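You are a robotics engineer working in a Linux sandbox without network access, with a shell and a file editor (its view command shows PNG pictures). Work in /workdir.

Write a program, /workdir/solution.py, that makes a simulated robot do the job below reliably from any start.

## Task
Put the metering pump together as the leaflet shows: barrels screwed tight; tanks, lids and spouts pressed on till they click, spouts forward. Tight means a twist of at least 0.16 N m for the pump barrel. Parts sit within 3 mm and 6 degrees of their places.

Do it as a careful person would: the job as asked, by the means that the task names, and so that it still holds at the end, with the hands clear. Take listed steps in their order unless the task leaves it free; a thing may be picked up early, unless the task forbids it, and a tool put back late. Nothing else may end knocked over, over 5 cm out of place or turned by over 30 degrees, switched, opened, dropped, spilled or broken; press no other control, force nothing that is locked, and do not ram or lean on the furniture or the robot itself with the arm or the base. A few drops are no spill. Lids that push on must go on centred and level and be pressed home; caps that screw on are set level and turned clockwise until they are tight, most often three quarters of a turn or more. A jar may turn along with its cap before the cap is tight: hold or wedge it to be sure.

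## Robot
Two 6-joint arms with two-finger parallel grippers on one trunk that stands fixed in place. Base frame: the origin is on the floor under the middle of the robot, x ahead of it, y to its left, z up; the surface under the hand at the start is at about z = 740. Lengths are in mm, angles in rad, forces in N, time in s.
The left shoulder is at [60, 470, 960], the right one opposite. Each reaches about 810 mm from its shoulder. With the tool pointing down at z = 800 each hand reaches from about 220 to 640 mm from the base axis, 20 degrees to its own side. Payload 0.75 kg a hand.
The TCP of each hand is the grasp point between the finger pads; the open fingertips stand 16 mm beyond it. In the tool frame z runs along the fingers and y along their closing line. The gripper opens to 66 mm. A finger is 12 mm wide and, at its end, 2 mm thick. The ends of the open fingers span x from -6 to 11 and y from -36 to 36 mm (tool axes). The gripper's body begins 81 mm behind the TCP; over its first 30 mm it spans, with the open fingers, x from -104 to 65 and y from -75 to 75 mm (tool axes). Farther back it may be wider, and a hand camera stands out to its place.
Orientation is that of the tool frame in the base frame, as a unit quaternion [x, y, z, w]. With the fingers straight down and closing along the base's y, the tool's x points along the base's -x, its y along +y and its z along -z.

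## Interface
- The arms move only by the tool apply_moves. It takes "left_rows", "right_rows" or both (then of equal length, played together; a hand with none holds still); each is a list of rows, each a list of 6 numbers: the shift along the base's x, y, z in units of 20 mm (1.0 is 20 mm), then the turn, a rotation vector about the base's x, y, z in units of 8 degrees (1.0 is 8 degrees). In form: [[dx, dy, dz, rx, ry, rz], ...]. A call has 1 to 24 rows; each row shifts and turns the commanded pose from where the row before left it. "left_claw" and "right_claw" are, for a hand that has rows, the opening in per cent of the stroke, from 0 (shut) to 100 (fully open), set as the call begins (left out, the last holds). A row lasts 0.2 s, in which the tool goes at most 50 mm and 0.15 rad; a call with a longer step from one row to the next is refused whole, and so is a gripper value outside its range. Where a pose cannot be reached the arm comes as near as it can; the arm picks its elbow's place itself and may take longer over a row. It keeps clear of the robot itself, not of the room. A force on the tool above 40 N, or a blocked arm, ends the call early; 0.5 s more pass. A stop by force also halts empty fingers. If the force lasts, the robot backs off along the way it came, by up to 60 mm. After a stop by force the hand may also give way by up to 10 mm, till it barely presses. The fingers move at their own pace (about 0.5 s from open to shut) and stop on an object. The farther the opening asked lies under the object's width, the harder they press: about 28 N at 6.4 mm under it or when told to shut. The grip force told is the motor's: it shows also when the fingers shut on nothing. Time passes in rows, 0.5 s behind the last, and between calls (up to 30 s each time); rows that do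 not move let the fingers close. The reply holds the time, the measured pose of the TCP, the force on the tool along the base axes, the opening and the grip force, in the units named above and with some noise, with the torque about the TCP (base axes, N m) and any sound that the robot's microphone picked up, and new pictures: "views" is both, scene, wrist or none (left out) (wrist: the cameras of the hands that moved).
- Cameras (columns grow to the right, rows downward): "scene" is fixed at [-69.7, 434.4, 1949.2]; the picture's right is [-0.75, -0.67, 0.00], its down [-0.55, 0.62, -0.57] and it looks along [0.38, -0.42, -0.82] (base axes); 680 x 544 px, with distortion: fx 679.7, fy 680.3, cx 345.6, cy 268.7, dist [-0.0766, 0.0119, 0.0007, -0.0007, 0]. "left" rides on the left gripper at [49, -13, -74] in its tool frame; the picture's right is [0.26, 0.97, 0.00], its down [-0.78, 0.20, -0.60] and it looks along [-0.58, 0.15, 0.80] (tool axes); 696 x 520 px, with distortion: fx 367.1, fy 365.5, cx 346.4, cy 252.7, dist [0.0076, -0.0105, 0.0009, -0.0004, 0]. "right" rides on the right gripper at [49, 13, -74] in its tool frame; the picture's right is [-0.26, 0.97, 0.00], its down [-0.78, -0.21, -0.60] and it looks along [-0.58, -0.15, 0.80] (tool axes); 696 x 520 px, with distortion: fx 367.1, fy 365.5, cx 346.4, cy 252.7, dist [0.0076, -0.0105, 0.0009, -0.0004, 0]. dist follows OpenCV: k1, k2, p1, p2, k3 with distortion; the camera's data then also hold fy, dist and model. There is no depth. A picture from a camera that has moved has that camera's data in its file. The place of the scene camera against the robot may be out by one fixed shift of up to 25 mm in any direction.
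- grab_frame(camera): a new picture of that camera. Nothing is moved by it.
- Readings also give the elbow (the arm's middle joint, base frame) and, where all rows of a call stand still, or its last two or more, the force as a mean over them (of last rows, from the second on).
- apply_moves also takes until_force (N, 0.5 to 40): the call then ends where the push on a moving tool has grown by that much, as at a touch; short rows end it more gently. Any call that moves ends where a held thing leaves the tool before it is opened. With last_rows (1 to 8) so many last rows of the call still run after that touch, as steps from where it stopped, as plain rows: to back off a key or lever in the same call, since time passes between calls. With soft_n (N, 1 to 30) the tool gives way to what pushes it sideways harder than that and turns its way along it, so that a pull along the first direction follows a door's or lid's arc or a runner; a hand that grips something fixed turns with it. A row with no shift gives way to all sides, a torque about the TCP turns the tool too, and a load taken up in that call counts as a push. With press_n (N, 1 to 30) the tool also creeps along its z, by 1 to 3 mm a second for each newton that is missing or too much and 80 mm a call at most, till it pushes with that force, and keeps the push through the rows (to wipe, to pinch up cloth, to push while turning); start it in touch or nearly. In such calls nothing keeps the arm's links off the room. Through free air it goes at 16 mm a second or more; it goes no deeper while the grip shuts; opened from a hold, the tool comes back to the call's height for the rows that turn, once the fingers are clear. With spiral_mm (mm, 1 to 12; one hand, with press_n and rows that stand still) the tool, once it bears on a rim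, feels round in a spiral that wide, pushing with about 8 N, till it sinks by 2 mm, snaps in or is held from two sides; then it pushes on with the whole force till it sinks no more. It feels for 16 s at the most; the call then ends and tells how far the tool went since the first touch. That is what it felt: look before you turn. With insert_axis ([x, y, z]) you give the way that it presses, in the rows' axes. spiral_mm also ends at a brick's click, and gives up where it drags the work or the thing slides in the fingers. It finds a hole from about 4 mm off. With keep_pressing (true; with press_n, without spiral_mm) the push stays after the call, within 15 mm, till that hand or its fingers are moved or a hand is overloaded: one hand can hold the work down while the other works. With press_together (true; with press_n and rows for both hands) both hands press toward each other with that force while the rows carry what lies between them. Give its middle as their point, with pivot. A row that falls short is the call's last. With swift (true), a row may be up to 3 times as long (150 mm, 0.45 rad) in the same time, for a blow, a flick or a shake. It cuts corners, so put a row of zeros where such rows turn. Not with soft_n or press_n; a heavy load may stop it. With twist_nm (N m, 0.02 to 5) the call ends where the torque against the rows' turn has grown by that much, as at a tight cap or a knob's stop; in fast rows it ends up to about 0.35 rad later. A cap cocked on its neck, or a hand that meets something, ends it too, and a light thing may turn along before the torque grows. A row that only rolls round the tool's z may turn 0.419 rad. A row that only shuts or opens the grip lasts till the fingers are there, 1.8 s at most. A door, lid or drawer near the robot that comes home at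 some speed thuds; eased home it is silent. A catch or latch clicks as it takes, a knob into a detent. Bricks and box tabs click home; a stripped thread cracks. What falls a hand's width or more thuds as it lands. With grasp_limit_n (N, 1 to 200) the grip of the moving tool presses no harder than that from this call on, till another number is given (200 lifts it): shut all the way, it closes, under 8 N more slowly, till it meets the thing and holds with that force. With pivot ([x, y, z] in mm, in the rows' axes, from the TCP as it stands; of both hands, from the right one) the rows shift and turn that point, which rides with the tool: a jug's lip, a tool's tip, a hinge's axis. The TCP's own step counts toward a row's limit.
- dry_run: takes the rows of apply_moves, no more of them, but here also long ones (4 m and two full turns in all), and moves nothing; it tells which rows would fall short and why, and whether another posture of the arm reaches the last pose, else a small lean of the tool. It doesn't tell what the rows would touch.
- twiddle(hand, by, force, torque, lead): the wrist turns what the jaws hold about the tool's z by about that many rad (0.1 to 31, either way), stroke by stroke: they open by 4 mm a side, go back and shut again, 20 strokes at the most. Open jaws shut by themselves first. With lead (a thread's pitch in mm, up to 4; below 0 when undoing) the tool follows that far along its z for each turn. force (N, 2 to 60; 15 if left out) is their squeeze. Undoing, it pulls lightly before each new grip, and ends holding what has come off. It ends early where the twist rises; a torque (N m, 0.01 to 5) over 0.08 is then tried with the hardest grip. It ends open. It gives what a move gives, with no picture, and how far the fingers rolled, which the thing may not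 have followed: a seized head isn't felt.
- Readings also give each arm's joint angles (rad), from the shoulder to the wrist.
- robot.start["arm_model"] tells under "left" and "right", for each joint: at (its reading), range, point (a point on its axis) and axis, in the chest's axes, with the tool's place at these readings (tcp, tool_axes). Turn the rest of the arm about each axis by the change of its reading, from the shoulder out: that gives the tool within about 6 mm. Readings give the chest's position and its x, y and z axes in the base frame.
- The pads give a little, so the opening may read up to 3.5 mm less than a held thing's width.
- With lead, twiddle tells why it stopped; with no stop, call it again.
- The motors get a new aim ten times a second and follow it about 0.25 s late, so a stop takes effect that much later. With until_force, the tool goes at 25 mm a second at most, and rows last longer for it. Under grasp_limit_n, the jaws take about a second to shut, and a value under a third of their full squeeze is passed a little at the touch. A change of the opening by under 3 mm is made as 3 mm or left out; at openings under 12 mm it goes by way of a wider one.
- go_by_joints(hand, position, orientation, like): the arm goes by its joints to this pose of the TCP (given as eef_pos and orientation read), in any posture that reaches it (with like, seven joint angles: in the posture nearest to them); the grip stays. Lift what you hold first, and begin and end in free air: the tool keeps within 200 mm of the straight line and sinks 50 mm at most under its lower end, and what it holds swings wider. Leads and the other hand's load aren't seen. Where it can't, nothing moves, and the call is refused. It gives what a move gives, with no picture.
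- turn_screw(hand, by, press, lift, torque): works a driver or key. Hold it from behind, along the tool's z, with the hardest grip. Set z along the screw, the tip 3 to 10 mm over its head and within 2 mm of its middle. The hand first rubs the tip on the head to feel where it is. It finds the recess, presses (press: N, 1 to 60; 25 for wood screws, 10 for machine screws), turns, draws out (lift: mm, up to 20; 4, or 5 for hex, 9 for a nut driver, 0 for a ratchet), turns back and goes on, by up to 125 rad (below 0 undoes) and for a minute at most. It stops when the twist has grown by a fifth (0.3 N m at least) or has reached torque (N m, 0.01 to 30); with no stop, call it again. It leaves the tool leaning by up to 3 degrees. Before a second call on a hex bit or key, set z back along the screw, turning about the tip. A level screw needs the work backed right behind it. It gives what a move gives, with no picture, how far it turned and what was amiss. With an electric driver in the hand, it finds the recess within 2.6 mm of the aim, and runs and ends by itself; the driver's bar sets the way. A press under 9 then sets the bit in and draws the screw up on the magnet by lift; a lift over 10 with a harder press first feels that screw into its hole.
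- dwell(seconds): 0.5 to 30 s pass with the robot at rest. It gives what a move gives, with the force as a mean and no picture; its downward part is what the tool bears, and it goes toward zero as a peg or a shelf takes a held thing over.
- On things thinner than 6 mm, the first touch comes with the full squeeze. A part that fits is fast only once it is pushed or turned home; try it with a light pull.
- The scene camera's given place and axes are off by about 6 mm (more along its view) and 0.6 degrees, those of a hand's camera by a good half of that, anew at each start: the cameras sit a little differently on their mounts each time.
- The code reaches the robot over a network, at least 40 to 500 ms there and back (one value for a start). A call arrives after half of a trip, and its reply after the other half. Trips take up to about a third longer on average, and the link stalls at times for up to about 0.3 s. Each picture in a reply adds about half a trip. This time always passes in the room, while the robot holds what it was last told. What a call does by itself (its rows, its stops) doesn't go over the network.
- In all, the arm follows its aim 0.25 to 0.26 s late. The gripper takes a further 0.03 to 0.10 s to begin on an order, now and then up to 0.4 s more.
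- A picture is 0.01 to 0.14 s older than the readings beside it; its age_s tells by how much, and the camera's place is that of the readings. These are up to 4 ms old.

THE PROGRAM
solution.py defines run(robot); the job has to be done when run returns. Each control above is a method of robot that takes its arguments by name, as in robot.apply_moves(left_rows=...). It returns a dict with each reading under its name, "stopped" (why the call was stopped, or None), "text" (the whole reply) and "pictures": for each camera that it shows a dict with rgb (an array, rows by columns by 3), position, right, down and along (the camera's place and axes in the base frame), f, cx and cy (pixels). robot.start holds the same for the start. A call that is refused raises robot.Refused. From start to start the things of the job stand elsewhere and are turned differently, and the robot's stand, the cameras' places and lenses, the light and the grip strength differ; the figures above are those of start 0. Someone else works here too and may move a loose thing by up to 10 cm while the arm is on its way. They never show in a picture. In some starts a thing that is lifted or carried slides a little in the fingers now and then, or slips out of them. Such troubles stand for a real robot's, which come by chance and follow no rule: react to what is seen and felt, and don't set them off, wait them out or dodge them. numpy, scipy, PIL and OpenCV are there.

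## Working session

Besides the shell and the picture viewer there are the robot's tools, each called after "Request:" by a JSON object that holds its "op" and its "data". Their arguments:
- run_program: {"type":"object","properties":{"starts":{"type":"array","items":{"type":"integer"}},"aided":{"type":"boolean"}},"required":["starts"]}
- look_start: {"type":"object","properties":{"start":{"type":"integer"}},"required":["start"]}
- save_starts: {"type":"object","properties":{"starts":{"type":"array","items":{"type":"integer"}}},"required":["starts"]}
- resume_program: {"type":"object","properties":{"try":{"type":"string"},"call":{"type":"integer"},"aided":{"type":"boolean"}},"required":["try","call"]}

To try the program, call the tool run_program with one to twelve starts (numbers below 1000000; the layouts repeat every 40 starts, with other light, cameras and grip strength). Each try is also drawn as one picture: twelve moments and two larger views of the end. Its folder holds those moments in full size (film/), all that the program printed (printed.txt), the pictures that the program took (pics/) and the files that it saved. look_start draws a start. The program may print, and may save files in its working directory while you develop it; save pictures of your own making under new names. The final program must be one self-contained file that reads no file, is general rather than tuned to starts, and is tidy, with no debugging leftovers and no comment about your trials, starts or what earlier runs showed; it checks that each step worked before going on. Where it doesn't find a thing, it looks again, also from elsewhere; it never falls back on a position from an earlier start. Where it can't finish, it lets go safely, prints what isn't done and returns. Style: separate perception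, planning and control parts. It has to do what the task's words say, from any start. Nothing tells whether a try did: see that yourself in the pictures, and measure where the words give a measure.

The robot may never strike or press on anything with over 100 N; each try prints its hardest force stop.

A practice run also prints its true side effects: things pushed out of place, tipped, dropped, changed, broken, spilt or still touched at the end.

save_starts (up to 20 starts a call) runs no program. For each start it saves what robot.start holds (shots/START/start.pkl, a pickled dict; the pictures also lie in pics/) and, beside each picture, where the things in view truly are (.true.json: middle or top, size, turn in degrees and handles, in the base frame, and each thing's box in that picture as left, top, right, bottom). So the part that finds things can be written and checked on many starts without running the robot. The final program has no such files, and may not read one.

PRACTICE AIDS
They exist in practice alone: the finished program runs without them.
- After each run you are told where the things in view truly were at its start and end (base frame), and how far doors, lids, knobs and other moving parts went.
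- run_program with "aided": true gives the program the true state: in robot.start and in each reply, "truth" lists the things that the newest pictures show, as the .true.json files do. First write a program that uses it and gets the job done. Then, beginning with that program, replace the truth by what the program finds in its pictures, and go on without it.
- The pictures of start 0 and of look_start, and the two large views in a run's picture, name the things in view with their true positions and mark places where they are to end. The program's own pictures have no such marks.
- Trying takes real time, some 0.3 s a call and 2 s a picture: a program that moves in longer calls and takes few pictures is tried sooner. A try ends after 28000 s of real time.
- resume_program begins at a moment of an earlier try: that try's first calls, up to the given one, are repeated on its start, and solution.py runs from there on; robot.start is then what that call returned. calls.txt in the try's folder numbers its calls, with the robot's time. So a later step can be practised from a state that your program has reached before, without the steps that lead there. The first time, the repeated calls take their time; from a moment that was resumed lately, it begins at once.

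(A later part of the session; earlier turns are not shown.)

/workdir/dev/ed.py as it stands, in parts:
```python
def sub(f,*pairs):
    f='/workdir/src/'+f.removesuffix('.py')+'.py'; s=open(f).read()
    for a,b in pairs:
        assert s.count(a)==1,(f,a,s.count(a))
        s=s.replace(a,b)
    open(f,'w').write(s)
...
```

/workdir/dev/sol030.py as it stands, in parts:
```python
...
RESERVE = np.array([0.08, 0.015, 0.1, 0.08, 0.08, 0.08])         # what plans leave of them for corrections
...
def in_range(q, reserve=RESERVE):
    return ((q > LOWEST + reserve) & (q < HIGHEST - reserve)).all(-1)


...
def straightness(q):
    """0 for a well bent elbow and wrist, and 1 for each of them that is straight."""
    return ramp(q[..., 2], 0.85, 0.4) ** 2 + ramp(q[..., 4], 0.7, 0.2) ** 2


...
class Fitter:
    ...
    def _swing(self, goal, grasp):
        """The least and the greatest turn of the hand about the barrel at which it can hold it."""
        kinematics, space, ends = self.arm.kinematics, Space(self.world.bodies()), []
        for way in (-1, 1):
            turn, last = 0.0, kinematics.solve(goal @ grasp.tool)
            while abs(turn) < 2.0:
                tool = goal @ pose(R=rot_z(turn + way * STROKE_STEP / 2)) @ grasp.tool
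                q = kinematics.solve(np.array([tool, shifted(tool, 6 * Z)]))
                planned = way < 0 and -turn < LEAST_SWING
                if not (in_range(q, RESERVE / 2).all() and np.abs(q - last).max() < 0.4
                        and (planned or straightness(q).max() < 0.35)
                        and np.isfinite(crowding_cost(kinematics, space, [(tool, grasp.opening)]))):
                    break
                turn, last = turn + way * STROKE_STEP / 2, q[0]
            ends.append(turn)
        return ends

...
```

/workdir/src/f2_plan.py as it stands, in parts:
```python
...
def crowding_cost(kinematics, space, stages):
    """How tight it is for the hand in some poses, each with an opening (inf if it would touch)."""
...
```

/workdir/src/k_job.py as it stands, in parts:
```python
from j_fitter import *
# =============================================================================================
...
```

```bash
cd /workdir; cat src/h_hands.py; cat src/g_control.py
```

```text
from g_control import *
# =============================================================================================
# Control: taking, carrying and leaving parts
# =============================================================================================


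class Hands:
    """Both arms, of which one works at a time while the other is parked."""

    def __init__(self, robot, world):
        self.arms, self.world = [Arm(robot, hand) for hand in ("left", "right")], world
        self.arm = None         # the one that is not parked
        self.part = None        # what it holds
        self.planned = None     # the grasp as it was planned
        self.anchor = None      # as it was last measured against something that the part stood on
        self.grasp = None       # and as it was last seen

    @property
    def hold(self):
        """The held part's pose in tool axes."""
        return inverse(self.grasp.tool)

    @property
    def load(self):
        return (self.part.kind.shape, self.hold) if self.part else None

    @property
    def held_pose(self):
        return self.arm.tool @ self.hold

    def travel(self, arm, posture, opening=None):
        """Takes an arm to a posture along a clear way. Empty fingers are set to an opening first."""
        if not in_range(posture, -0.04):
            raise Trouble(f"a place is out of the {arm.hand} arm's reach")
        if self.arm not in (None, arm):
            self.park()
        self.arm, space = arm, Space(self.world.bodies())
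        if opening and abs(opening - arm.opening) > 2:
            arm.set_opening(opening)

        def route_between(start, end):
            return route(arm.kinematics, space, start, end, arm.opening, self.load)

        way = route_between(arm.q, posture)
        if way is None:
            halves = route_between(arm.q, arm.parked), route_between(arm.parked, posture)
            if None in halves:
                raise Trouble(f"there is no clear way for the {arm.hand} arm")
            way = halves[0] + halves[1]
        arm.follow(np.vstack([sweep(*leg) for leg in zip([arm.q, *way], way)]))
        self.check_grip()

    def park(self):
        if self.arm:
            self.travel(self.arm, self.arm.parked)
        self.arm = None

    def look_at(self, arm, target, distance, turn=0.0, pitch=0.0):
        """A view of a target from above the loose parts, or None if the arm cannot get one."""
        posture = viewpoint(arm.kinematics, Space(self.world.bodies()), target, distance, FULL_OPENING,
                            self.load if arm is self.arm else None, math.radians(turn), math.radians(pitch))
        if posture is None:
            return None
        self.travel(arm, posture)
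        if not self.part and arm.opening < FULL_OPENING - 3:
            arm.set_opening(FULL_OPENING)
        return arm.look()

    def grip(self, part, visit):
        """Shuts the fingers on a part where it is now seen to be."""
        arm, grasp, world = visit.arm, visit.grasp, self.world
        spin = inverse(part.pose) @ visit.pose
        self.travel(arm, arm.kinematics.solve(grasp.standoff(visit.tool)), grasp.opening)
        fit, merit = refit(arm.look(), part, world.bodies(part), [6, 6, 0.8], [rocking(part.pose), rocking(part.pose), 4])
        if merit is not None and merit < 0.22 and not part.found_again:
            part.lose()
            raise Trouble(f"the {part.kind.name} is no longer where it was")
        part.pose = fit.pose @ spin
        tool = part.pose @ grasp.tool
        if np.linalg.norm((grasp.standoff(tool) - arm.tool)[:3, 3]) > 2:
            arm.glide(grasp.standoff(tool))
        arm.glide(tool @ pose(unit(grasp.back) * 5), step=10)
        arm.glide(tool, step=3)
        trace('   reached', difference(arm.tool, tool) * [1, 1, 1, 57, 57, 57]) #dev
        miss = np.linalg.norm((tool - arm.tool)[:3, 3])
        if miss > 8:
            arm.glide(grasp.standoff(tool))
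            for other in world.loose_parts(part.centre, 130):
                other.lose()
            raise Trouble(f"something is in the way to the {part.kind.name}")
        if miss > 2:
            arm.settle(tool, grasp.pads, 1.2)
        arm.set_opening(0)
        trace('   shut', arm.opening, grasp.width, arm.squeeze, difference(arm.tool, tool) * [1, 1, 1, 57, 57, 57]) #dev
        if not -4 < arm.opening - grasp.width < 2:
            arm.set_opening(grasp.opening)
            arm.glide(grasp.standoff(tool))
            part.lose()
            raise Trouble(f"the fingers did not shut on the {part.kind.name}")
        hold = inverse(arm.tool) @ part.pose
        middle = move(hold, Z * ((grasp.pads - hold[:3, 3]) @ hold[:3, 2]))
        hold = shifted(turned(hold, align(hold[:3, 2], unit(hold[:3, 2] * [1, 0, 1])), middle), -Y * middle[1])
        self.part, self.planned, part.pose = part, grasp, None
        self.grasp = self.anchor = replace(grasp, tool=inverse(hold))
        self.measure_hold(arm.look(), self.held_pose[2, 3], 0.8)

    def take(self, part, visit):
        self.grip(part, visit)
        self.arm.glide(shifted(self.arm.tool, Z * visit.station.lift), step=5)
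        self.arm.pops.clear()
        self.watch()

    def check_grip(self):
        if self.part and not -4.5 < self.arm.opening - self.grasp.width < 6:
            part, self.part.last, self.part = self.part, move(self.held_pose, self.part.kind.shape.centre), None
            raise Trouble(f"the {part.kind.name} slipped out of the fingers")

    def watch(self):
        """Sees how the part sits in the fingers now and gives the view. A slide has to show before two backgrounds."""
        arm = self.arm
        for second in (False, True):
            if second:
                arm.glide(shifted(arm.tool, Z * 18))
            view = arm.look()
            self.check_grip()
            fit, moved = fit_held(view, self.part.kind, arm.tool @ inverse(self.anchor.tool),
                                  arm.tool @ pose(self.grasp.pads), self.world.bodies())
            self.grasp = replace(self.grasp, tool=inverse(fit.pose) @ arm.tool)
            if not moved:
                return view
        self.anchor = self.grasp
        return view

    def measure_hold(self, view, height, doubt):
        """The same, and better, while the part stands at a known height."""
        fit = fit_standing(view, self.part.kind, self.held_pose, height, doubt, self.world.bodies())
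        trace('   standing', round(fit.share, 2), round(fit.found), difference(fit.pose, self.held_pose) * [1, 1, 1, 57, 57, 57]) #dev
        if fit.share > 0.2:
            self.grasp = self.anchor = replace(self.grasp, tool=inverse(fit.pose) @ self.arm.tool)

    def let_go(self):
        """Opens the fingers and draws back from the part."""
        arm, part = self.arm, self.part
        part.pose, self.part = self.held_pose, None
        arm.set_opening(self.grasp.opening)
        arm.glide(self.grasp.standoff(arm.tool))

    def get_clear(self):
        """After a step went wrong, lets go of a held part that is fast, or lifts it out of whatever it may be in."""
        if self.part and (self.part.mounted or self.world.in_thread(self.part.kind, self.held_pose)):
            self.let_go()
        self.check_grip()
        if self.part:
            shape, T, space = self.part.kind.shape, self.held_pose, Space(self.world.bodies())
            if space.part_clearance(shape, T) < 8:
                self.arm.glide(shifted(self.arm.tool, Z * space.lift(shape, T, 15)), step=4)
            self.watch()
from f2_plan import *
# =============================================================================================
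# Control: moving an arm with soft joints
# =============================================================================================


class Trouble(Exception):
    """A step that did not work."""


def camera_pose(picture):
    axes = np.array([picture["right"], picture["down"], picture["along"]]).T
    return pose(picture["position"], Rotation.from_matrix(axes).as_matrix())


class Arm:
    """Sends an arm along postures. The commands lead each joint by its friction and its load."""

    STIFFNESS = np.array([90, 300, 700, 100, 300, 50]) * 1000.0       # N mm per rad
    FRICTION = np.array([2, 7.5, 5, 2, 3, 2]) / 1000                  # rad of lag without a load
    GEAR_LOSS = np.array([0, 0.48, 0.6, 0, 0, 0])                     # more lag, as a share of the sag
    RUN_UP = np.array([4, 12, 7, 5, 5, 5]) / 1000                     # rad

    def __init__(self, robot, hand):
        self.robot, self.hand, start = robot, hand, robot.start
        self.origin = np.round(np.add(start["chest position"], start["arm_model"][hand]["point"][1]))
        self._read(start)
        mount = inverse(shifted(arm_chain(self.q)[2], self.origin)) @ camera_pose(start["pictures"][hand])
        self.lighting = Lighting()
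        shift = finger_shift(View(start["pictures"][hand], mount, self.lighting), pose(), self.opening)
        self.kinematics = Kinematics(pose(self.origin), shifted(mount, -shift))
        self.heard, self.view = "", None
        self.pops, self.failed = [], []     # tool poses at which a catch was heard to let go, and a step went wrong
        outward = rot_z(math.copysign(0.3, self.origin[1]))
        self.parked = arm_joints(pose(outward @ [330, 0, 130], outward @ DOWN))
        self._let_be()

    @property
    def tool(self):
        return self.kinematics.tool(self.q)

    def _read(self, reply):
        """Takes in the readings; the pose reading adds a digit to the joint readings."""
        self.reply, hand = reply, self.hand
        coarse = np.array(reply[f"{hand}_joint angles"])[[0, 1, 3, 4, 5, 6]] * JOINT_SIGNS[hand]
        read = pose(reply[f"{hand}_eef_pos"] - self.origin, Rotation.from_quat(reply[f"{hand}_orientation"]).as_matrix())
        weight, slopes = spread(0.06, 0.04), jacobian(coarse)
        self.q = coarse + np.linalg.solve(slopes.T @ weight @ slopes + np.eye(6) / 0.0005 ** 2,
                                          slopes.T @ weight @ difference(read, arm_chain(coarse)[2]))
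        self.opening, self.squeeze = reply[f"{hand}_gripper_width"], reply[f"{hand}_finger_force"]
        self.force = np.array(reply.get(f"{hand}_mean force", reply[f"{hand}_wrist_force"]))
        self.torque = np.array(reply[f"{hand}_wrist_torque"])

    def _let_be(self):
        """The robot's command now is the one that holds the arm where it stands."""
        self.wanted, self.way = self.q, np.zeros(6)
        self.aim = self._aim_at(self.q, 0 * Z)

    def _aim_at(self, q, push):
        sag = weight_torques(q) / self.STIFFNESS
        load = jacobian(q)[:3].T @ (self.kinematics.shoulder[:3, :3].T @ push) / self.STIFFNESS
        return arm_chain(q - sag + load + self.way * (self.FRICTION + self.GEAR_LOSS * np.abs(sag)))[2]

    def _rows_to(self, aim):
        step = difference(aim, self.aim)
        count = int(max(np.linalg.norm(step[:3]) / 48, np.linalg.norm(step[3:]) / 0.145)) + 1
        self.aim = aim
        return [(np.r_[step[:3] / 20, np.degrees(step[3:]) / 8] / count).tolist()] * count

    def _send(self, rows, **options):
        while rows:
            cut = len(rows) if len(rows) <= 24 else min(24, len(rows) - 4)
            batch, rows = rows[:cut], rows[cut:]
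            extras = {key: value for key, value in options.items() if key != "views" or not rows}
            try:
                self._read(self.robot.apply_moves(**{f"{self.hand}_rows": batch}, **extras))
            except self.robot.Refused as refusal:
                self._let_be()
                raise Trouble(f"a move was refused ({refusal})") from None
            self.heard += (sound := str(self.reply.get("heard") or ""))
            self.pops += [self.tool] * ("pop" in sound)
            shortfalls = re.findall(r"short by ([\d.]+) mm and ([\d.]+) rad", self.reply["text"])
            if self.reply["stopped"] or any(float(mm) > 8 or float(rad) > 0.1 for mm, rad in shortfalls):
                self._let_be()
                raise Trouble(f"the {self.hand} arm was stopped ({self.reply['stopped'] or 'out of reach'})")

    def follow(self, path, push=0 * Z, touching=False, rest=1, **options):
        """Goes through the postures. Unless the hand touches something, its lag is learnt at the end."""
        rows, reached = [], self.wanted if touching else self.q
        for k, q in enumerate(path):
            back = ((q - reached) * self.way <= 0) & (np.abs(q - reached) > 1e-3)
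            self.way = np.where(back, np.sign(q - reached), self.way)
            if k == 0 and back[1:3].any():
                rows += self._rows_to(self._aim_at(reached, push))
            rows += self._rows_to(self._aim_at(q, push))
            reached = np.where((q - reached) * self.way > 0, q, reached)
        self.wanted = path[-1]
        self._send(rows + [[0.0] * 6] * rest, **options)
        if not touching:
            lag = difference(self._aim_at(self.q, push), self.aim)
            self.aim = displaced(self.aim, lag * [1, 1, 1, 0.6, 0.6, 0.6])

    def press(self, tool, push, **options):
        """Holds a tool pose against something, with a force."""
        self.wanted = self.kinematics.solve(tool)
        self._send(self._rows_to(self._aim_at(self.wanted, push)) + [[0.0] * 6] * 2, **options)

    def glide(self, tool, step=8.0, **options):
        """Goes straight to a tool pose."""
        start = self.kinematics.tool(self.wanted) if options.get("touching") else self.tool
        path = line(self.kinematics, start, tool, step)
        if path is None:
            raise Trouble(f"a place is out of the {self.hand} arm's reach")
        self.follow(path, **options)

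    def advance(self, shift, **options):
        """Shifts the wanted pose on, whatever the hand may touch."""
        self.glide(shifted(self.kinematics.tool(self.wanted), shift), touching=True, rest=0, **options)

    def settle(self, tool, point, tolerance):
        """Comes down to a tool pose again and again, until a point (in tool axes) is over its place.

        Each joint makes a short run-up, so that its friction acts the same way every time and further on.
        """
        self.way = np.where(self.kinematics.solve(shifted(tool, -3 * Z)) > self.kinematics.solve(tool), 1, -1)
        offset, run_up = 0 * Z, self.way * self.RUN_UP
        for gain in (0.9, 0.7, 0.6, 0.5, 0.4, 0.4, 0.4, 0.4):
            wanted = self.kinematics.solve(shifted(tool, offset))
            if not in_range(wanted, 0):
                break
            self.wanted, self.way = wanted, -self.way
            rows = self._rows_to(self._aim_at(wanted - run_up, 0 * Z)) + [[0.0] * 6]
            self.way = -self.way
            for share in (1, 0.6, 0.3, 0):
                rows += self._rows_to(self._aim_at(wanted - share * run_up, 0 * Z))
            self._send(rows)
            miss = move(self.tool, point) - move(tool, point)
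            trace('    settle', miss, np.degrees(difference(self.tool, tool)[3:])) #dev
            if np.linalg.norm(miss * [1, 1, 0.2]) < tolerance:
                break
            offset = offset - gain * np.clip(miss, -4, 4)
        self.wanted, self.aim = self.q, self._aim_at(self.q, 0 * Z)

    def set_opening(self, opening):
        """Opens the fingers that far, or shuts them on something, and waits till they have done so."""
        for _ in range(3):
            before = self.opening
            self._send([[0.0] * 6] * 2, **{f"{self.hand}_claw": min(100.0, 100 * opening / FULL_OPENING)})
            if abs(self.opening - opening) < 2 or (self.squeeze > 15 and abs(self.opening - before) < 0.5):
                break

    def look(self):
        """A view from the hand's camera, with the arm at rest."""
        self._send([[0.0] * 6], views="wrist")
        self.view = View(self.reply["pictures"][self.hand], self.kinematics.camera(self.q), self.lighting)
        self.view.hide_fingers(self.tool, self.opening)
        return self.view
```

```bash
cd /workdir; python - <<'E'
import sys; sys.path.insert(0,'dev')
from ed import *
sub('j_fitter',("""                if not (in_range(q, RESERVE / 2).all() and np.abs(q - last).max() < 0.4
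                        and (planned or straightness(q).max() < 0.35)
                        and np.isfinite(crowding_cost(kinematics, space, [(tool, grasp.opening)]))):
                    break
""","""                if not (in_range(q, RESERVE / 2).all() and np.abs(q - last).max() < 0.4):
                    break
                if not planned and (straightness(q).max() > 0.35
                                    or np.isinf(crowding_cost(kinematics, space, [(tool, grasp.opening)]))):
                    break
"""))
E
cat src/a_geometry.py src/b_shapes.py src/b2_kit.py
```

```text
import contextlib
import copy
import functools
import itertools
import math
import re
from dataclasses import dataclass, replace
from operator import attrgetter, itemgetter

import cv2
import numpy as np
from scipy.optimize import least_squares
from scipy.spatial import ConvexHull
from scipy.spatial.transform import Rotation

# =============================================================================================
# Geometry
# =============================================================================================

X, Y, Z = np.eye(3)
DOWN = np.diag([-1.0, 1.0, -1.0])


def unit(v):
    return v / (np.linalg.norm(v, axis=-1, keepdims=True) + 1e-12)


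def rot_y(angle):
    c, s = math.cos(angle), math.sin(angle)
    return np.array([[c, 0, s], [0, 1, 0], [-s, 0, c]])


def rot_z(angle):
    c, s = math.cos(angle), math.sin(angle)
    return np.array([[c, -s, 0], [s, c, 0], [0, 0, 1]])


def from_rotvec(v):
    return cv2.Rodrigues(np.array(v, float))[0]


def to_rotvec(R):
    sine = np.array([R[2, 1] - R[1, 2], R[0, 2] - R[2, 0], R[1, 0] - R[0, 1]]) / 2
    angle = math.atan2(math.hypot(*sine), (R.trace() - 1) / 2)
    return sine / np.sinc(angle / math.pi) if angle < 3 else Rotation.from_matrix(R).as_rotvec()


def align(a, b):
    """The smallest rotation that takes direction a to direction b."""
    axis = np.cross(a, b)
    if np.linalg.norm(axis) < 1e-9:
        return np.eye(3) if a @ b > 0 else from_rotvec(unit(np.cross(a, [0.6, 0.8, 0])) * math.pi)
    return from_rotvec(unit(axis) * math.atan2(np.linalg.norm(axis), a @ b))


def wrap(angle):
    return (angle + math.pi) % (2 * math.pi) - math.pi


def pose(p=(0, 0, 0), R=None):
    T = np.eye(4)
    T[:3, 3] = p
    if R is not None:
        T[:3, :3] = R
    return T


def inverse(T):
    return pose(-T[:3, :3].T @ T[:3, 3], T[:3, :3].T)


def move(T, points):
    return np.asarray(points) @ T[:3, :3].T + T[:3, 3]


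def shifted(T, shift):
    return pose(T[:3, 3] + shift, T[:3, :3])


def turned(T, R, pivot):
    return pose(pivot + R @ (T[:3, 3] - pivot), R @ T[:3, :3])


def displaced(T, step):
    """T shifted by step[:3] and turned about its own origin by step[3:], both in outer axes."""
    return pose(T[:3, 3] + step[:3], from_rotvec(step[3:]) @ T[:3, :3])


def difference(T, start):
    """The step for which displaced(start, step) is T."""
    return np.r_[T[:3, 3] - start[:3, 3], to_rotvec(T[:3, :3] @ start[:3, :3].T)]


def tilt_of(T):
    return math.acos(min(1.0, max(-1.0, T[2, 2])))


def yaw_of(T):
    return math.atan2(T[1, 0] - T[0, 1], T[0, 0] + T[1, 1])


def ramp(x, low, high):
    return np.clip((x - low) / (high - low), 0, 1)


TRACE=[] #dev
def trace(*a): [f(*a) for f in TRACE] #dev
from a_geometry import *
# =============================================================================================
# The kit: shapes of the parts and their places on the pump base (mm)
# =============================================================================================

GREEN, BLUE, RED, BRASS, WOOD, GREY, WHITE, BLACK, UNKNOWN, STEEL = range(10)


class Shape:
    """A union of cylinders (end, end, radius, material) and boxes (corner, corner, material)."""

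    def __init__(self, rods=(), boxes=()):
        self.foot = np.array([r[0] for r in rods], float).reshape(-1, 3)
        span = np.array([r[1] for r in rods], float).reshape(-1, 3) - self.foot
        self.axis, self.length = unit(span), np.linalg.norm(span, axis=1)
        self.radius = np.array([r[2] for r in rods], float)
        self.low = np.array([b[0] for b in boxes], float).reshape(-1, 3)
        self.high = np.array([b[1] for b in boxes], float).reshape(-1, 3)
        self.material = np.array([piece[-1] for piece in (*rods, *boxes)])
        self._sample_edges()
        self._sample_surface()
        ends = np.array([self.edge_points.min(0), self.edge_points.max(0)])
        self.centre, self.top = ends.mean(0), ends[1, 2]
        self.bound = np.linalg.norm(self.edge_points - self.centre, axis=1).max()

    def _sample_edges(self):
        """Points along the rims and box edges, and along the axes for the cylinders' flanks."""
        edges, flanks = [], []
        for k, (foot, axis, length, radius) in enumerate(
                zip(self.foot, self.axis, self.length, self.radius)):
            count = int(np.clip(radius * 4, 12, 72))
            angle = np.arange(count) * 2 * math.pi / count
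            out = np.c_[np.cos(angle), np.sin(angle), np.zeros(count)] @ align(Z, axis).T
            gap = 2 * math.pi * radius / count
            for height in (0, length) if length > 0.5 else (length,):
                edges += [(foot + axis * height + o * radius, np.cross(axis, o) * gap, k) for o in out]
            count = int(length / 2)
            flanks += [(foot + axis * length * (i + 0.5) / count, axis * length / count, k)
                       for i in range(count)]
        for k, (low, high) in enumerate(zip(self.low, self.high), len(self.foot)):
            for along, a, b in itertools.product(range(3), (0, 1), (0, 1)):
                count = int(np.clip((high - low)[along] / 2.5, 1, 50))
                step = np.eye(3)[along] * (high - low) / count
                start = low + np.roll([0, a, b], along) * (high - low)
                edges += [(start + step * (i + 0.5), step, k) for i in range(count)]
        self.edge_points, self.edge_steps, self.edge_pieces = map(np.array, zip(*edges))
        self.flanks = tuple(map(np.array, zip(*flanks))) if flanks else None

    def _sample_surface(self):
        """Points all over the cylinders and along the boxes' edges."""
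        points = [self.edge_points[self.edge_pieces >= len(self.foot)]]
        for foot, axis, length, radius in zip(self.foot, self.axis, self.length, self.radius):
            rings = [(radius, height) for height in np.linspace(0, length, int(length / 6) + 2)]
            rings += itertools.product(np.arange(radius - 6, 0, -6), (0, length))
            for size, height in rings:
                angle = np.linspace(0, 2 * math.pi, int(size) + 5, endpoint=False)
                ring = np.c_[np.cos(angle), np.sin(angle), 0 * angle] * size
                points.append(foot + axis * height + ring @ align(Z, axis).T)
        points = np.vstack(points)
        self.surface = points[self.distance(points) > -0.5]

    def edges(self, eye):
        """Points that may lie on an outline seen from the eye, their tangents and their pieces."""
        if self.flanks is None:
            return self.edge_points, self.edge_steps, self.edge_pieces
        centre, step, piece = self.flanks
        axis, radius = self.axis[piece], self.radius[piece, None]
        out = eye - centre
        out -= axis * (out * axis).sum(1, keepdims=True)
        ratio = np.minimum(radius / (np.linalg.norm(out, axis=1, keepdims=True) + 1e-9), 1)
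        middle = centre + unit(out) * radius * ratio
        side = np.cross(axis, unit(out)) * radius * np.sqrt(1 - ratio ** 2)
        return (np.vstack([self.edge_points, middle + side, middle - side]),
                np.vstack([self.edge_steps, step, step]), np.r_[self.edge_pieces, piece, piece])

    def cast(self, eye, rays):
        """How far each unit ray goes to the shape (inf if it misses), and the piece that it hits."""
        start = eye - self.foot
        start_along = (start * self.axis).sum(1)
        ray_along = rays @ self.axis.T + 1e-12
        a = np.maximum(1 - ray_along ** 2, 1e-12)
        b = rays @ start.T - ray_along * start_along
        c = (start ** 2).sum(1) - start_along ** 2 - self.radius ** 2
        root = np.sqrt(np.maximum(b * b - a * c, 0))
        caps = -start_along / ray_along, (self.length - start_along) / ray_along
        slabs = [(corner - eye) / (rays[:, None] + 1e-12) for corner in (self.low, self.high)]
        enter = np.hstack([np.maximum((-b - root) / a, np.minimum(*caps)), np.minimum(*slabs).max(2)])
        leave = np.hstack([np.minimum((-b + root) / a, np.maximum(*caps)), np.maximum(*slabs).min(2)])
        enter[(enter >= leave) | (enter < 0)] = np.inf
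        return enter.min(1), enter.argmin(1)

    def distance(self, points):
        """Signed distance of each point from the shape."""
        start = points[:, None] - self.foot
        along = (start * self.axis).sum(2)
        rods = np.stack([np.sqrt(np.maximum((start ** 2).sum(2) - along ** 2, 0)) - self.radius,
                         np.abs(along - self.length / 2) - self.length / 2], 2)
        boxes = np.maximum(self.low - points[:, None], points[:, None] - self.high)
        return np.hstack([np.linalg.norm(np.maximum(d, 0), axis=2) + np.minimum(d.max(2), 0)
                          for d in (rods, boxes)]).min(1)


def stack(sections, at=(0, 0)):
    """Upright cylinders (bottom, top, radius, material) on one axis."""
    return [((*at, bottom), (*at, top), radius, material) for bottom, top, radius, material in sections]


from b_shapes import *

PLATE_TOP, TABLE_TOP = 30.0, -10.0
SIDES = {BLUE: 1, RED: -1}
BOSS, SPIGOT, NIPPLE = np.array([-18.0, 45.0]), np.array([52.0, 45.0]), np.array([-68.0, 20.5])


def base_shape():
    rods = []
    for colour, boss_mark, boss, spigot_mark, spigot in ((BLUE, 21.3, 11.8, 30.8, 11.55), (RED, 19.3, 9.95, 24.75, 9.8)):
        side = [1, SIDES[colour]]
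        rods += stack([(30, 30.1, boss_mark, colour), (30, 39.5, boss, BRASS)], BOSS * side)
        rods += stack([(30, 30.1, spigot_mark, colour), (30, 40.7, spigot, BRASS)], SPIGOT * side)
        rods += stack([(30, 40, 3.9, BRASS)], NIPPLE * side)
    return Shape(rods, [((-83.6, -83.4, 6.6), (86.3, 83.4, 30), GREY), ((-95, -100, 0), (95, 100, 6.6), BLACK)])


BASE = base_shape()
BOARD = Shape(boxes=[((-135, -440, TABLE_TOP), (205, 440, 0), GREEN)])
TABLE = Shape(boxes=[((-400, -900, TABLE_TOP - 30), (600, 900, TABLE_TOP), GREY)])
LEAFLET = Shape(boxes=[((0, -210, 0), (2, 210, 282), WHITE)])
LEAFLET_ROOM = Shape(boxes=[((0, -450, 0), (2, 450, 282), UNKNOWN)])     # stands in till it is found
LEAFLET_LEAN = math.radians(20)
HEADROOM = 95.0     # no loose part stands higher


@dataclass(eq=False)
class Kind:
    """A kind of thing. Its frame has the origin in the middle of its foot and z along its axis."""
    name: str
    family: str
    colour: int             # by which it is looked for
    shape: Shape
    grips: tuple = ()       # (height on the axis, width there, depth beyond the TCP)
    seat: float = 0.0       # height of its foot over the foot of what it goes on
    entry: float = 0.0      # how far over its seat it meets the rim of its socket
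    catch: float = 0.0      # how far over its seat the thread or the catch stops it
    ups: tuple = (Z, X, -Z)     # its directions that can point up when it rests
    round: bool = True
    play: float = 14.0      # how much wider than it the fingers open at least
    rescues: tuple = ()     # (height, width) where the fingertips can also pick it up when it has fallen

    def resting(self, up, step=15):
        """Its poses at rest on level ground at the origin, with a direction up, for each turn that differs."""
        R, on_end = align(unit(np.array(up)), Z), abs(up[2]) > 0.999
        middle = 0 * Z if on_end else R @ self.shape.centre * [1, 1, 0]
        level = pose(-middle - Z * (self.shape.surface @ R[2]).min(), R)
        angles = [0] if self.round and on_end else np.radians(np.arange(0, 360, step))
        return [pose(R=rot_z(angle)) @ level for angle in angles]


def barrel(name, colour, radius, bore):
    shape = Shape(stack([(0, 11, radius + 2.1, colour), (11, 57.5, radius, colour), (57.5, 57.6, bore, BLACK)]))
    return Kind(name, "barrel", colour, shape, [(44, 2 * radius, 3), (32, 2 * radius, 6)], PLATE_TOP, 9.5, 4.7,
                rescues=[(22, 2 * radius), (48, 2 * radius)])


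def tank(name, colour, radius):
    shape = Shape(stack([(0, 13.6, radius, colour), (13.6, 94.2, radius, WHITE), (94.2, 94.3, radius - 3.1, UNKNOWN)]))
    return Kind(name, "tank", colour, shape, [(72, 2 * radius, 3), (56, 2 * radius, 6)], PLATE_TOP, 10.7, 1,
                rescues=[(18, 2 * radius), (47, 2 * radius), (80, 2 * radius)])


def lid(name, colour, radius):
    shape = Shape(stack([(0, 6.5, radius - 5.5, colour), (6.5, 16.5, radius, colour), (16.5, 19, radius - 1.8, colour)]))
    return Kind(name, "lid", colour, shape, [(13, 2 * radius, 9), (10, 2 * radius, 12)], 89, 6, 3)


def piston(name, colour, radius):
    shape = Shape(stack([(0, 0.8, radius - 1, colour), (0.8, 3.7, radius, colour), (3.7, 5.8, radius, BLACK),
                         (5.8, 14.8, radius, colour), (14.8, 16.9, radius, BLACK), (16.9, 20.5, radius, colour),
                         (20.5, 21.5, radius - 1, colour), (21.5, 60, 3.9, GREY), (60, 73.5, 5.9, colour),
                         (73.5, 90, 2.93, GREY), (90, 91, 1.93, GREY)]))
    return Kind(name, "piston", colour, shape, [(67, 12, 6), (67, 12, 12.5), (66, 12, 15.5)], 10.6, 47.4,
                ups=(Z, (1, 0, (5.9 - radius) / 52)), rescues=[(10, 2 * radius), (67, 12), (40, 8), (84, 6)])


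def strainer():
    shape = Shape(stack([(0, 13, 5.8, BRASS), (13, 29.4, 5.8, GREY), (29.4, 32.6, 5.8, BRASS)]))
    return Kind("strainer", "strainer", BRASS, shape, [(27, 12, 8), (24, 12, 12), (22, 12, 15.5)], PLATE_TOP, 10.7,
                rescues=[(16, 12), (6, 12), (27, 12)])


def yoke():
    holes = [rod for side in (1, -1) for rod in stack([(14.6, 14.7, 3.66, BLACK)], (0, 44.6 * side))]
    shape = Shape(stack([(14.6, 26, 7, BLACK), (26, 36.8, 16.6, BLACK), (36.8, 39.5, 15, BLACK)]) + holes,
                  [((-10.7, -57.4, 0), (10.7, 57.4, 14.3), GREEN), ((-10.7, -57.4, 14.3), (10.7, 57.4, 14.6), GREY)])
    return Kind("yoke", "yoke", BLACK, shape, [(31, 34, 7), (29.5, 34, 12)], 74, 17,
                ups=(Z, (1, 0, 0.22), -Z), round=False)


def spout():
    tube = [(-out, 0, height) for out, height in
            ((0, 23.7), (0, 55), (3.1, 62.3), (10.5, 65.4), (41.4, 65.4), (46, 63.5), (47.9, 58.9), (47.9, 49.7))]
    shape = Shape(stack([(0, 23.7, 9.85, BLACK)]) + [(a, b, 3, STEEL) for a, b in zip(tube, tube[1:])])
    return Kind("spout", "spout", BLACK, shape, [(16, 20, 8.5), (15, 20, 12)], PLATE_TOP, 10, 1.5,
                ups=(Z, (0.09, 1, -0.09), (0.09, -1, -0.09)), round=False, play=9, rescues=[(12, 20), (42, 6)])


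STRAINER, YOKE, SPOUT = strainer(), yoke(), spout()
THREAD_PITCH = 1.5
RESTING = ("strainer", "piston", "yoke")       # these have neither a thread nor a catch
RACK = Kind("rack", "rack", WOOD, Shape(boxes=[((-22.3, -115, 0), (22.3, 115, 12), WOOD)]), ups=(Z,), round=False)
PEG = Kind("peg", "peg", WOOD, Shape(stack([(0, 12, 3.9, WOOD)])), ups=(Z,))
LEAFLET_STEPS = [
    [barrel("blue barrel", BLUE, 16.25, 9.95), barrel("red barrel", RED, 14.25, 7.45)],
    [STRAINER, STRAINER],
    [tank("resin tank", BLUE, 28), tank("hardener tank", RED, 22)],
    [lid("blue lid", BLUE, 28.8), lid("red lid", RED, 22.8)],
    [piston("blue piston", BLUE, 9), piston("red piston", RED, 6.45)],
    [YOKE],
    [SPOUT, SPOUT]]
```

```bash
cd /workdir; cat src/c_vision.py src/c2_world.py
```

```text
from b2_kit import *
# =============================================================================================
# Perception: pictures, outlines and pose fitting
# =============================================================================================

BOARD_TINT = np.array([-0.22, -0.17])      # log(R/G) and log(B/G) of the board in white light
FINGER = [np.array(hull) for hull in (     # convex hulls in tool axes, y from the jaw's opening
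    [(8.3, 0, 16), (-1.7, 0, 16), (8, 1, 16), (-1, 1, 16), (20, 6.5, -37), (19.4, 23.8, -36.4),
     (-27.7, 7.5, -58.9), (-9, 20, -25), (3, 9.2, -59.4)],
    [(20, 6.3, -39), (25.5, 26, -43.3), (27, 9, -48), (28.1, 25, -47.7), (30, 10, -56), (28, 24.9, -54.5),
     (27, 11, -64), (20.4, 24.6, -62.1), (8, 11, -75), (5.7, 28.3, -72.3), (3, 7, -36), (3, 26, -36)])]
FINGER_PLANES = [ConvexHull(hull).equations for hull in FINGER]
NEAR = 90.0         # nearer edges are searched for in coarser steps than pixels


class Lighting:
    """How the green board looks to one camera; it gives the white point and the exposure."""

    def __init__(self):
        self.tint, self.level = BOARD_TINT, math.log(100)

    def update(self, red, blue, level):
        green, warm = -0.8 * red - 0.6 * blue, 0.6 * red - 0.8 * blue
        board = (green > 0.16) & (green < 0.5) & (np.abs(warm) < 0.3) & (level > math.log(45))
        if board.mean() > 0.03:
            self.tint = np.array([np.median(red[board]), np.median(blue[board])])
            self.level = np.median(level[board])


def material_maps(rgb, lighting):
    """For each pixel, how well it matches each material (0 to 1)."""
    logs = np.log(cv2.GaussianBlur(rgb.astype(np.float32), (0, 0), 0.8) + 8)
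    red, blue, level = logs[..., 0] - logs[..., 1], logs[..., 2] - logs[..., 1], logs.max(2)
    lighting.update(red[::4, ::4], blue[::4, ::4], level[::4, ::4])
    white = (lighting.tint - BOARD_TINT).astype(np.float32)
    red, blue, level = red - white[0], blue - white[1], level - np.float32(lighting.level)
    maps = np.zeros((STEEL + 1, *level.shape), np.float32)
    maps[BLUE] = ramp(blue, 0.10, 0.26) * ramp(-red, 0.05, 0.2)
    maps[RED] = ramp(red + 0.6 * blue, 0.14, 0.32)
    maps[BRASS] = ramp(-blue - np.maximum(red, 0), 0.27, 0.45)
    rest = np.clip(1 - maps.sum(0), 0, 1)
    maps[WOOD] = rest * ramp(0.6 * red - 0.8 * blue, 0.2, 0.34)
    maps[GREEN] = (rest - maps[WOOD]) * ramp(-0.8 * red - 0.6 * blue, 0.10, 0.19) * ramp(level, -1.3, -0.9)
    neutral = rest - maps[WOOD] - maps[GREEN]
    maps[BLACK] = np.maximum(neutral * ramp(-level, 0.15, 0.55), ramp(-level, 1.0, 1.4))
    maps[WHITE] = neutral * ramp(level, -0.3, 0.1)
    maps[GREY] = neutral * ramp(level, -0.9, -0.5)
    maps[STEEL] = maps[GREY]
    return maps


class View:
    """One picture with the best known pose of its camera."""

    def __init__(self, picture, camera, lighting):
        self.rgb = np.ascontiguousarray(picture["rgb"], np.uint8)
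        self.size = np.array(self.rgb.shape[1::-1])
        self.focal = np.array([picture["f"], picture.get("fy", picture["f"])])
        self.middle = np.array([picture["cx"], picture["cy"]])
        self.lens = np.array(picture.get("dist", np.zeros(5)), float)
        self.camera = camera
        self.maps = (material_maps(self.rgb, lighting) * 255).astype(np.uint8)
        self.free = np.ones(self.rgb.shape[:2], np.uint8)
        self.hand = None        # the tool's pose and the opening, if the fingers show

    @property
    def eye(self):
        return self.camera[:3, 3]

    def project(self, points):
        local = (points - self.eye) @ self.camera[:3, :3]
        flat = np.clip(local[..., :2] / np.maximum(local[..., 2:], 1e-3), -30, 30)
        return (flat + self._bend(np.clip(flat, -1.1, 1.1))) * self.focal + self.middle

    def rays(self, pixels):
        bent = (pixels - self.middle) / self.focal
        flat = bent - self._bend(bent - self._bend(bent))
        return unit(np.c_[flat, np.ones(len(flat))]) @ self.camera[:3, :3].T

    def _bend(self, flat):
        k1, k2, p1, p2, k3 = self.lens
        x, y = flat[..., 0], flat[..., 1]
        r2 = x * x + y * y
        radial = r2 * (k1 + r2 * (k2 + r2 * k3))
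        return np.stack([x * radial + 2 * p1 * x * y + p2 * (r2 + 2 * x * x),
                         y * radial + 2 * p2 * x * y + p1 * (r2 + 2 * y * y)], -1)

    def _index(self, pixels):
        at = np.clip(np.rint(pixels), 0, self.size - 1).astype(int)
        return at[..., 1], at[..., 0]

    def sees(self, pixels, before_fingers=False):
        inside = ((pixels > 2) & (pixels < self.size - 3)).all(-1)
        return inside & ((self.free[self._index(pixels)] > 0) | before_fingers)

    def before_fingers(self, points):
        """Which points have a finger right behind them."""
        meets = np.full(len(points), np.inf)
        if self.hand and np.linalg.norm(points - self.eye, axis=1).min() < NEAR:
            local = move(inverse(self.hand[0]), np.vstack([self.eye, points]))
            for planes, side in itertools.product(FINGER_PLANES, (1, -1)):
                beyond = (local * [1, side, 1] - Y * self.hand[1] / 2) @ planes[:, :3].T + planes[:, 3] - 0.7
                slope = beyond[1:] - beyond[0] + 1e-12
                enter = np.where(slope < 0, -beyond[0] / slope, 0).max(1)
                leave = np.where(slope > 0, -beyond[0] / slope, np.inf).min(1)
                meets = np.minimum(meets, np.where(enter < leave, enter, np.inf))
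        return np.isfinite(meets) & (meets > 1.03)

    def match(self, material, pixels):
        return self.maps[(material, *self._index(pixels))] / np.float32(255)

    def brightness(self, pixels):
        return np.log(self.rgb[self._index(pixels)].mean(-1) + 8)

    def finger_rims(self, tool, opening):
        """For each piece of the fingers, the corners on its outline: in tool axes and in the picture."""
        for hull, side in itertools.product(FINGER, (1, -1)):
            corners = (hull + Y * opening / 2) * [1, side, 1]
            pixels = self.project(move(tool, corners))
            rim = cv2.convexHull(pixels.astype(np.float32), returnPoints=False)[:, 0]
            yield corners[rim], pixels[rim]

    def hide_fingers(self, tool, opening, margin=3):
        self.hand, self.free[:] = (tool, opening), 1
        for _, pixels in self.finger_rims(tool, opening):
            cv2.fillConvexPoly(self.free, np.rint(pixels).astype(np.int32), 0)
        self.free = cv2.erode(self.free, np.ones((2 * margin + 1, 2 * margin + 1), np.uint8))


def cast(scene, eye, rays):
    """Depth, material, body and piece that each ray meets in a list of (shape, pose)."""
    depth = np.full(len(rays), np.inf)
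    material, body, piece = np.full(len(rays), UNKNOWN), np.full(len(rays), -1), np.full(len(rays), -1)
    for k, (shape, T) in enumerate(scene):
        to_centre = move(T, shape.centre) - eye
        near = np.flatnonzero(to_centre @ to_centre - (rays @ to_centre) ** 2 < (shape.bound + 1) ** 2)
        if len(near):
            reach, hit = shape.cast(move(inverse(T), eye), rays[near] @ T[:3, :3])
            first = reach < depth[near]
            near, hit = near[first], hit[first]
            depth[near], material[near], body[near], piece[near] = reach[first], shape.material[hit], k, hit
    return depth, material, body, piece


@dataclass
class Outline:
    points: np.ndarray      # in the shape's frame
    pixels: np.ndarray
    normals: np.ndarray     # steps in the picture that point out of the piece
    inner: np.ndarray       # materials on both sides
    outer: np.ndarray
    weight: np.ndarray
    before_fingers: np.ndarray


def visible_outline(view, shape, T, others):
    """The edges of a shape that should show in a view as borders between materials."""
    points, steps, pieces = shape.edges(move(inverse(T), view.eye))
    pixels = view.project(move(T, points))
    tangents = view.project(move(T, points + steps * 0.01)) - pixels
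    front = view.before_fingers(move(T, points))
    keep = view.sees(pixels, front)
    points, pixels, tangents, pieces, front = (a[keep] for a in (points, pixels, tangents * 100, pieces, front))
    normals = unit(tangents[:, ::-1] * [1, -1])
    probes = np.vstack([pixels, pixels + normals * 0.8, pixels - normals * 0.8])
    depth, material, body, piece = (
        a.reshape(3, -1) for a in cast([(shape, T), *others], view.eye, view.rays(probes)))
    material[front & (body != 0)] = BLACK
    own, distance = (body == 0) & (piece == pieces), np.linalg.norm(move(T, points) - view.eye, axis=1)
    keep = (own[1] != own[2]) & (material[1] != material[2]) & (depth[0] > distance - 1.5)
    coarseness = np.maximum(NEAR / distance, 1)
    normals *= np.where(own[1], -coarseness, coarseness)[:, None]
    inner, outer = np.where(own[1], material[1:], material[:0:-1])
    weight = np.minimum(np.linalg.norm(tangents, axis=1) / 4 / coarseness, 1)
    return Outline(*(a[keep] for a in (points, pixels, normals, inner, outer, weight, front)))


def find_edges(view, outline, reach):
    """Offset of the best matching edge along each normal (in its steps), and how clear it is (0 to 1)."""
    offsets = np.arange(-reach - 4, reach + 5)
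    probes = outline.pixels[:, None] + outline.normals[:, None] * offsets[:, None]
    tangents = outline.normals[:, None, ::-1] * [1, -1]
    colours = np.mean([cv2.remap(view.rgb, (probes + tangents * k).astype(np.float32), None, cv2.INTER_LINEAR)
                       for k in (-1, 0, 1)], 0, np.float32)

    def at(values, shift):
        return values[:, 4 + shift:len(offsets) - 4 + shift]

    def sides(material):
        match = view.match(material[:, None], probes)
        return (at(match, -2) + at(match, -3)) / 2, (at(match, 2) + at(match, 3)) / 2

    step = (at(colours, 1) - at(colours, -1)) + 0.4 * (at(colours, 2) - at(colours, -2))
    slope = np.linalg.norm(step, axis=2)
    (inner_in, inner_out), (outer_in, outer_out) = sides(outline.inner), sides(outline.outer)
    contrast = np.clip(np.maximum(inner_in - inner_out, (outer_out - outer_in) * (0.5 + inner_in / 2)), 0, 1)
    darker_inside = (outline.inner == BLACK) * 1 - (outline.outer == BLACK)
    possible = at(view.sees(probes, outline.before_fingers[:, None]), 0) & (darker_inside[:, None] * step.sum(2) >= 0)
    strong = slope ** 2 / (slope ** 2 + 35 ** 2)
    clear = (0.7 * contrast * slope / (slope + 15) + 0.3 * strong) * possible
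    clear[:, 1:-1] *= (slope[:, 1:-1] >= slope[:, :-2]) & (slope[:, 1:-1] >= slope[:, 2:])
    score = clear * np.exp(-0.5 * (offsets[4:-4] / reach) ** 2)
    best, rows = score[:, 1:-1].argmax(1) + 1, np.arange(len(score))
    before, peak, after = (slope[rows, best + k] for k in (-1, 0, 1))
    fraction = np.clip(0.5 * (after - before) / np.maximum(2 * peak - before - after, 1e-3), -0.5, 0.5)
    return best - reach + fraction, clear[rows, best]


@dataclass
class Fit:
    pose: np.ndarray
    information: np.ndarray     # inverse covariance of a step about the shape's origin
    found: float                # weight of the edges that were found where the shape has them
    expected: float             # weight of the edges that should show

    @property
    def share(self):
        return self.found / max(self.expected, 1e-9)


def worth(fit):
    return fit.found * fit.share


def edge_equations(view, T, outline, reach):
    """Linear equations (rows, offsets, weights) that the edges of one view put on a step of T."""
    offsets, clear = find_edges(view, outline, reach)
    points = move(T, outline.points)
    slopes = np.stack([((view.project(points + axis * 0.01) - outline.pixels) * outline.normals).sum(1)
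                       for axis in (X, Y, Z)], 1) * 100 / (outline.normals ** 2).sum(1, keepdims=True)
    return np.c_[slopes, np.cross(points - T[:3, 3], slopes)], offsets, outline.weight * ramp(clear, 0.03, 0.5)


def robust_step(rows, offsets, weights, prior, away, reach):
    """Solves edge equations, with little heed to outliers, for a step and its information matrix."""
    step = np.zeros(len(prior))
    for scale in np.geomspace(reach, max(reach / 6, 0.5), 6):
        trust = weights / (1 + ((offsets - rows @ step) / scale) ** 2) ** 2 / max(scale, 1) ** 2
        information = (rows.T * trust) @ rows
        step = np.linalg.solve(information + prior, (rows.T * trust) @ offsets - prior @ away)
    return step, information


def fit_pose(views, shape, start, prior, others=(), reaches=(12, 8, 5, 3, 3), guess=None):
    """Moves a shape onto its edges in the views. The prior is an information matrix about start."""
    T, fit = start if guess is None else guess, Fit(start, np.zeros((6, 6)), 0.0, 0.0)
    for reach in reaches:
        outlines = [(view, visible_outline(view, shape, T, others)) for view in views]
        equations = [edge_equations(view, T, line, reach) for view, line in outlines if len(line.points)]
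        if not equations:
            break
        rows, offsets, weights = map(np.concatenate, zip(*equations))
        step, information = robust_step(rows, offsets, weights, prior, difference(T, start), reach)
        T = displaced(T, step)
        fit = Fit(T, information, float(weights[np.abs(offsets - rows @ step) < 1.2].sum()),
                  float(sum(line.weight.sum() for _, line in outlines)))
    return fit


def spread(shift, turn):
    """An information matrix from standard deviations (mm and degrees, one or three of each)."""
    return np.diag(np.r_[np.ones(3) * shift, np.radians(np.ones(3) * turn)] ** -2.0)


def spread_about(T, frame, shift, turn):
    """The same for a pose T, with the deviations given about the origin and the axes of another frame."""
    axes, lever = frame[:3, :3].T, frame[:3, 3] - T[:3, 3]
    change = np.block([[axes, axes @ np.cross(np.eye(3), lever).T], [0 * axes, axes]])
    return change.T @ spread(shift, turn) @ change


def finger_shift(view, tool, opening):
    """How far the open fingers are from where the tool's pose has them, in tool axes."""
    shift = np.zeros(3)
    for reach in (30, 16, 8, 4, 3):
        T, points, normals = tool @ pose(shift), [], []
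        for corners, pixels in view.finger_rims(T, opening):
            points += [np.linspace(a, b, 24)[2:-2] for a, b in zip(corners, np.roll(corners, -1, 0))]
            normals.append(np.repeat(unit((np.roll(pixels, -1, 0) - pixels)[:, ::-1] * [1, -1]), 20, 0))
        points, normals = np.vstack(points), np.vstack(normals)
        pixels = view.project(move(T, points))
        view.hide_fingers(T, opening, 0)
        keep = view.sees(pixels + 3 * normals)
        view.free[:] = 1
        same = np.ones(keep.sum(), int)
        outline = Outline(points[keep], pixels[keep], normals[keep], BLACK * same, UNKNOWN * same, 0.3 * same, same < 0)
        rows, offsets, weights = edge_equations(view, T, outline, reach)
        shift += robust_step(rows[:, :3] @ T[:3, :3], offsets, weights, np.eye(3) / 16, shift, reach)[0]
    return shift
from c_vision import *
# =============================================================================================
# What is known of the table
# =============================================================================================


@dataclass(eq=False)
class Part:
    kind: Kind
    pose: np.ndarray = None     # None while it is in a hand or has not been found
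    side: int = None            # where on the pump it has been mounted: 1 left, -1 right, 0 middle
    last: np.ndarray = None     # where it was when it went missing

    @property
    def body(self):
        return self.kind.shape, self.pose

    @property
    def centre(self):
        return move(self.pose, self.kind.shape.centre)

    @property
    def mounted(self):
        return self.side is not None

    @property
    def found_again(self):
        """Whether it went missing and then turned up in the same place."""
        return self.last is not None and np.linalg.norm(self.centre - self.last) < 6

    def lose(self):
        self.last, self.pose, self.side = self.centre, None, None


class World:
    """Poses are in the frame that the pump base had when it was first seen."""

    def __init__(self):
        self.base, self.base_astray = pose(), False
        self.leaflet = (LEAFLET_ROOM, pose([205, 0, TABLE_TOP], rot_y(LEAFLET_LEAN)))
        self.parts = [Part(kind) for step in LEAFLET_STEPS for kind in step]
        self.holders = []       # the rack and the pegs

    def bodies(self, *without):
        placed = [part.body for part in self.parts + self.holders if part.pose is not None and part not in without]
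        return [(BASE, self.base), (BOARD, pose()), (TABLE, pose()), self.leaflet] + placed

    def move_base(self, T):
        for part in self.parts:
            if part.mounted:
                part.pose = T @ inverse(self.base) @ part.pose
        self.base = T

    def loosen(self, point):
        """A catch has let go near a point, so the spouts there have to be put on anew."""
        for part in self.parts:
            if part.kind is SPOUT and part.mounted and np.linalg.norm(part.centre - point) < 110:
                part.side = None

    def loose_parts(self, near=0 * Z, within=np.inf):
        return [part for part in self.parts if part.pose is not None and not part.mounted
                and np.linalg.norm(part.centre - near) < within]

    def supports(self, kind, side):
        """The mounted parts that a part goes on; none for one that goes on the base."""
        below = {"lid": "tank", "piston": "barrel", "yoke": "piston"}.get(kind.family)
        return [part for part in self.parts if part.mounted and part.kind.family == below and side in (0, part.side)]

    def seat(self, kind, side):
        """The pose in which a part is home."""
        supports = self.supports(kind, side)
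        if not supports:
            socket = {"barrel": BOSS, "spout": NIPPLE}.get(kind.family, SPIGOT)
            return self.base @ pose([*socket * [1, side], kind.seat])
        mouths = [move(part.pose, Z * (kind.seat + kind.entry)) for part in supports]
        across = (mouths[0] - mouths[1]) * supports[0].side if len(mouths) > 1 else self.base[:3, 1]
        return pose(np.mean(mouths, 0) - Z * kind.entry, rot_z(math.atan2(-across[0], across[1])))

    def in_thread(self, kind, T):
        """Whether a part in a pose is a barrel that its thread may hold."""
        if kind.family != "barrel":
            return False
        away = (T - self.seat(kind, SIDES[kind.colour]))[:3, 3]
        return math.hypot(*away[:2]) < 3 and away[2] < kind.catch + 1.5 and tilt_of(T) < 0.15

    def open_steps(self):
        """The parts that are still missing on the pump, step by step of the leaflet, as (kind, side)."""
        done = [(part.kind, part.side) for part in self.parts]
        steps = [[task for task in zip(step, (1, -1) if len(step) > 1 else (0,)) if task not in done]
                 for step in LEAFLET_STEPS]
        return [step for step in steps if step]
```

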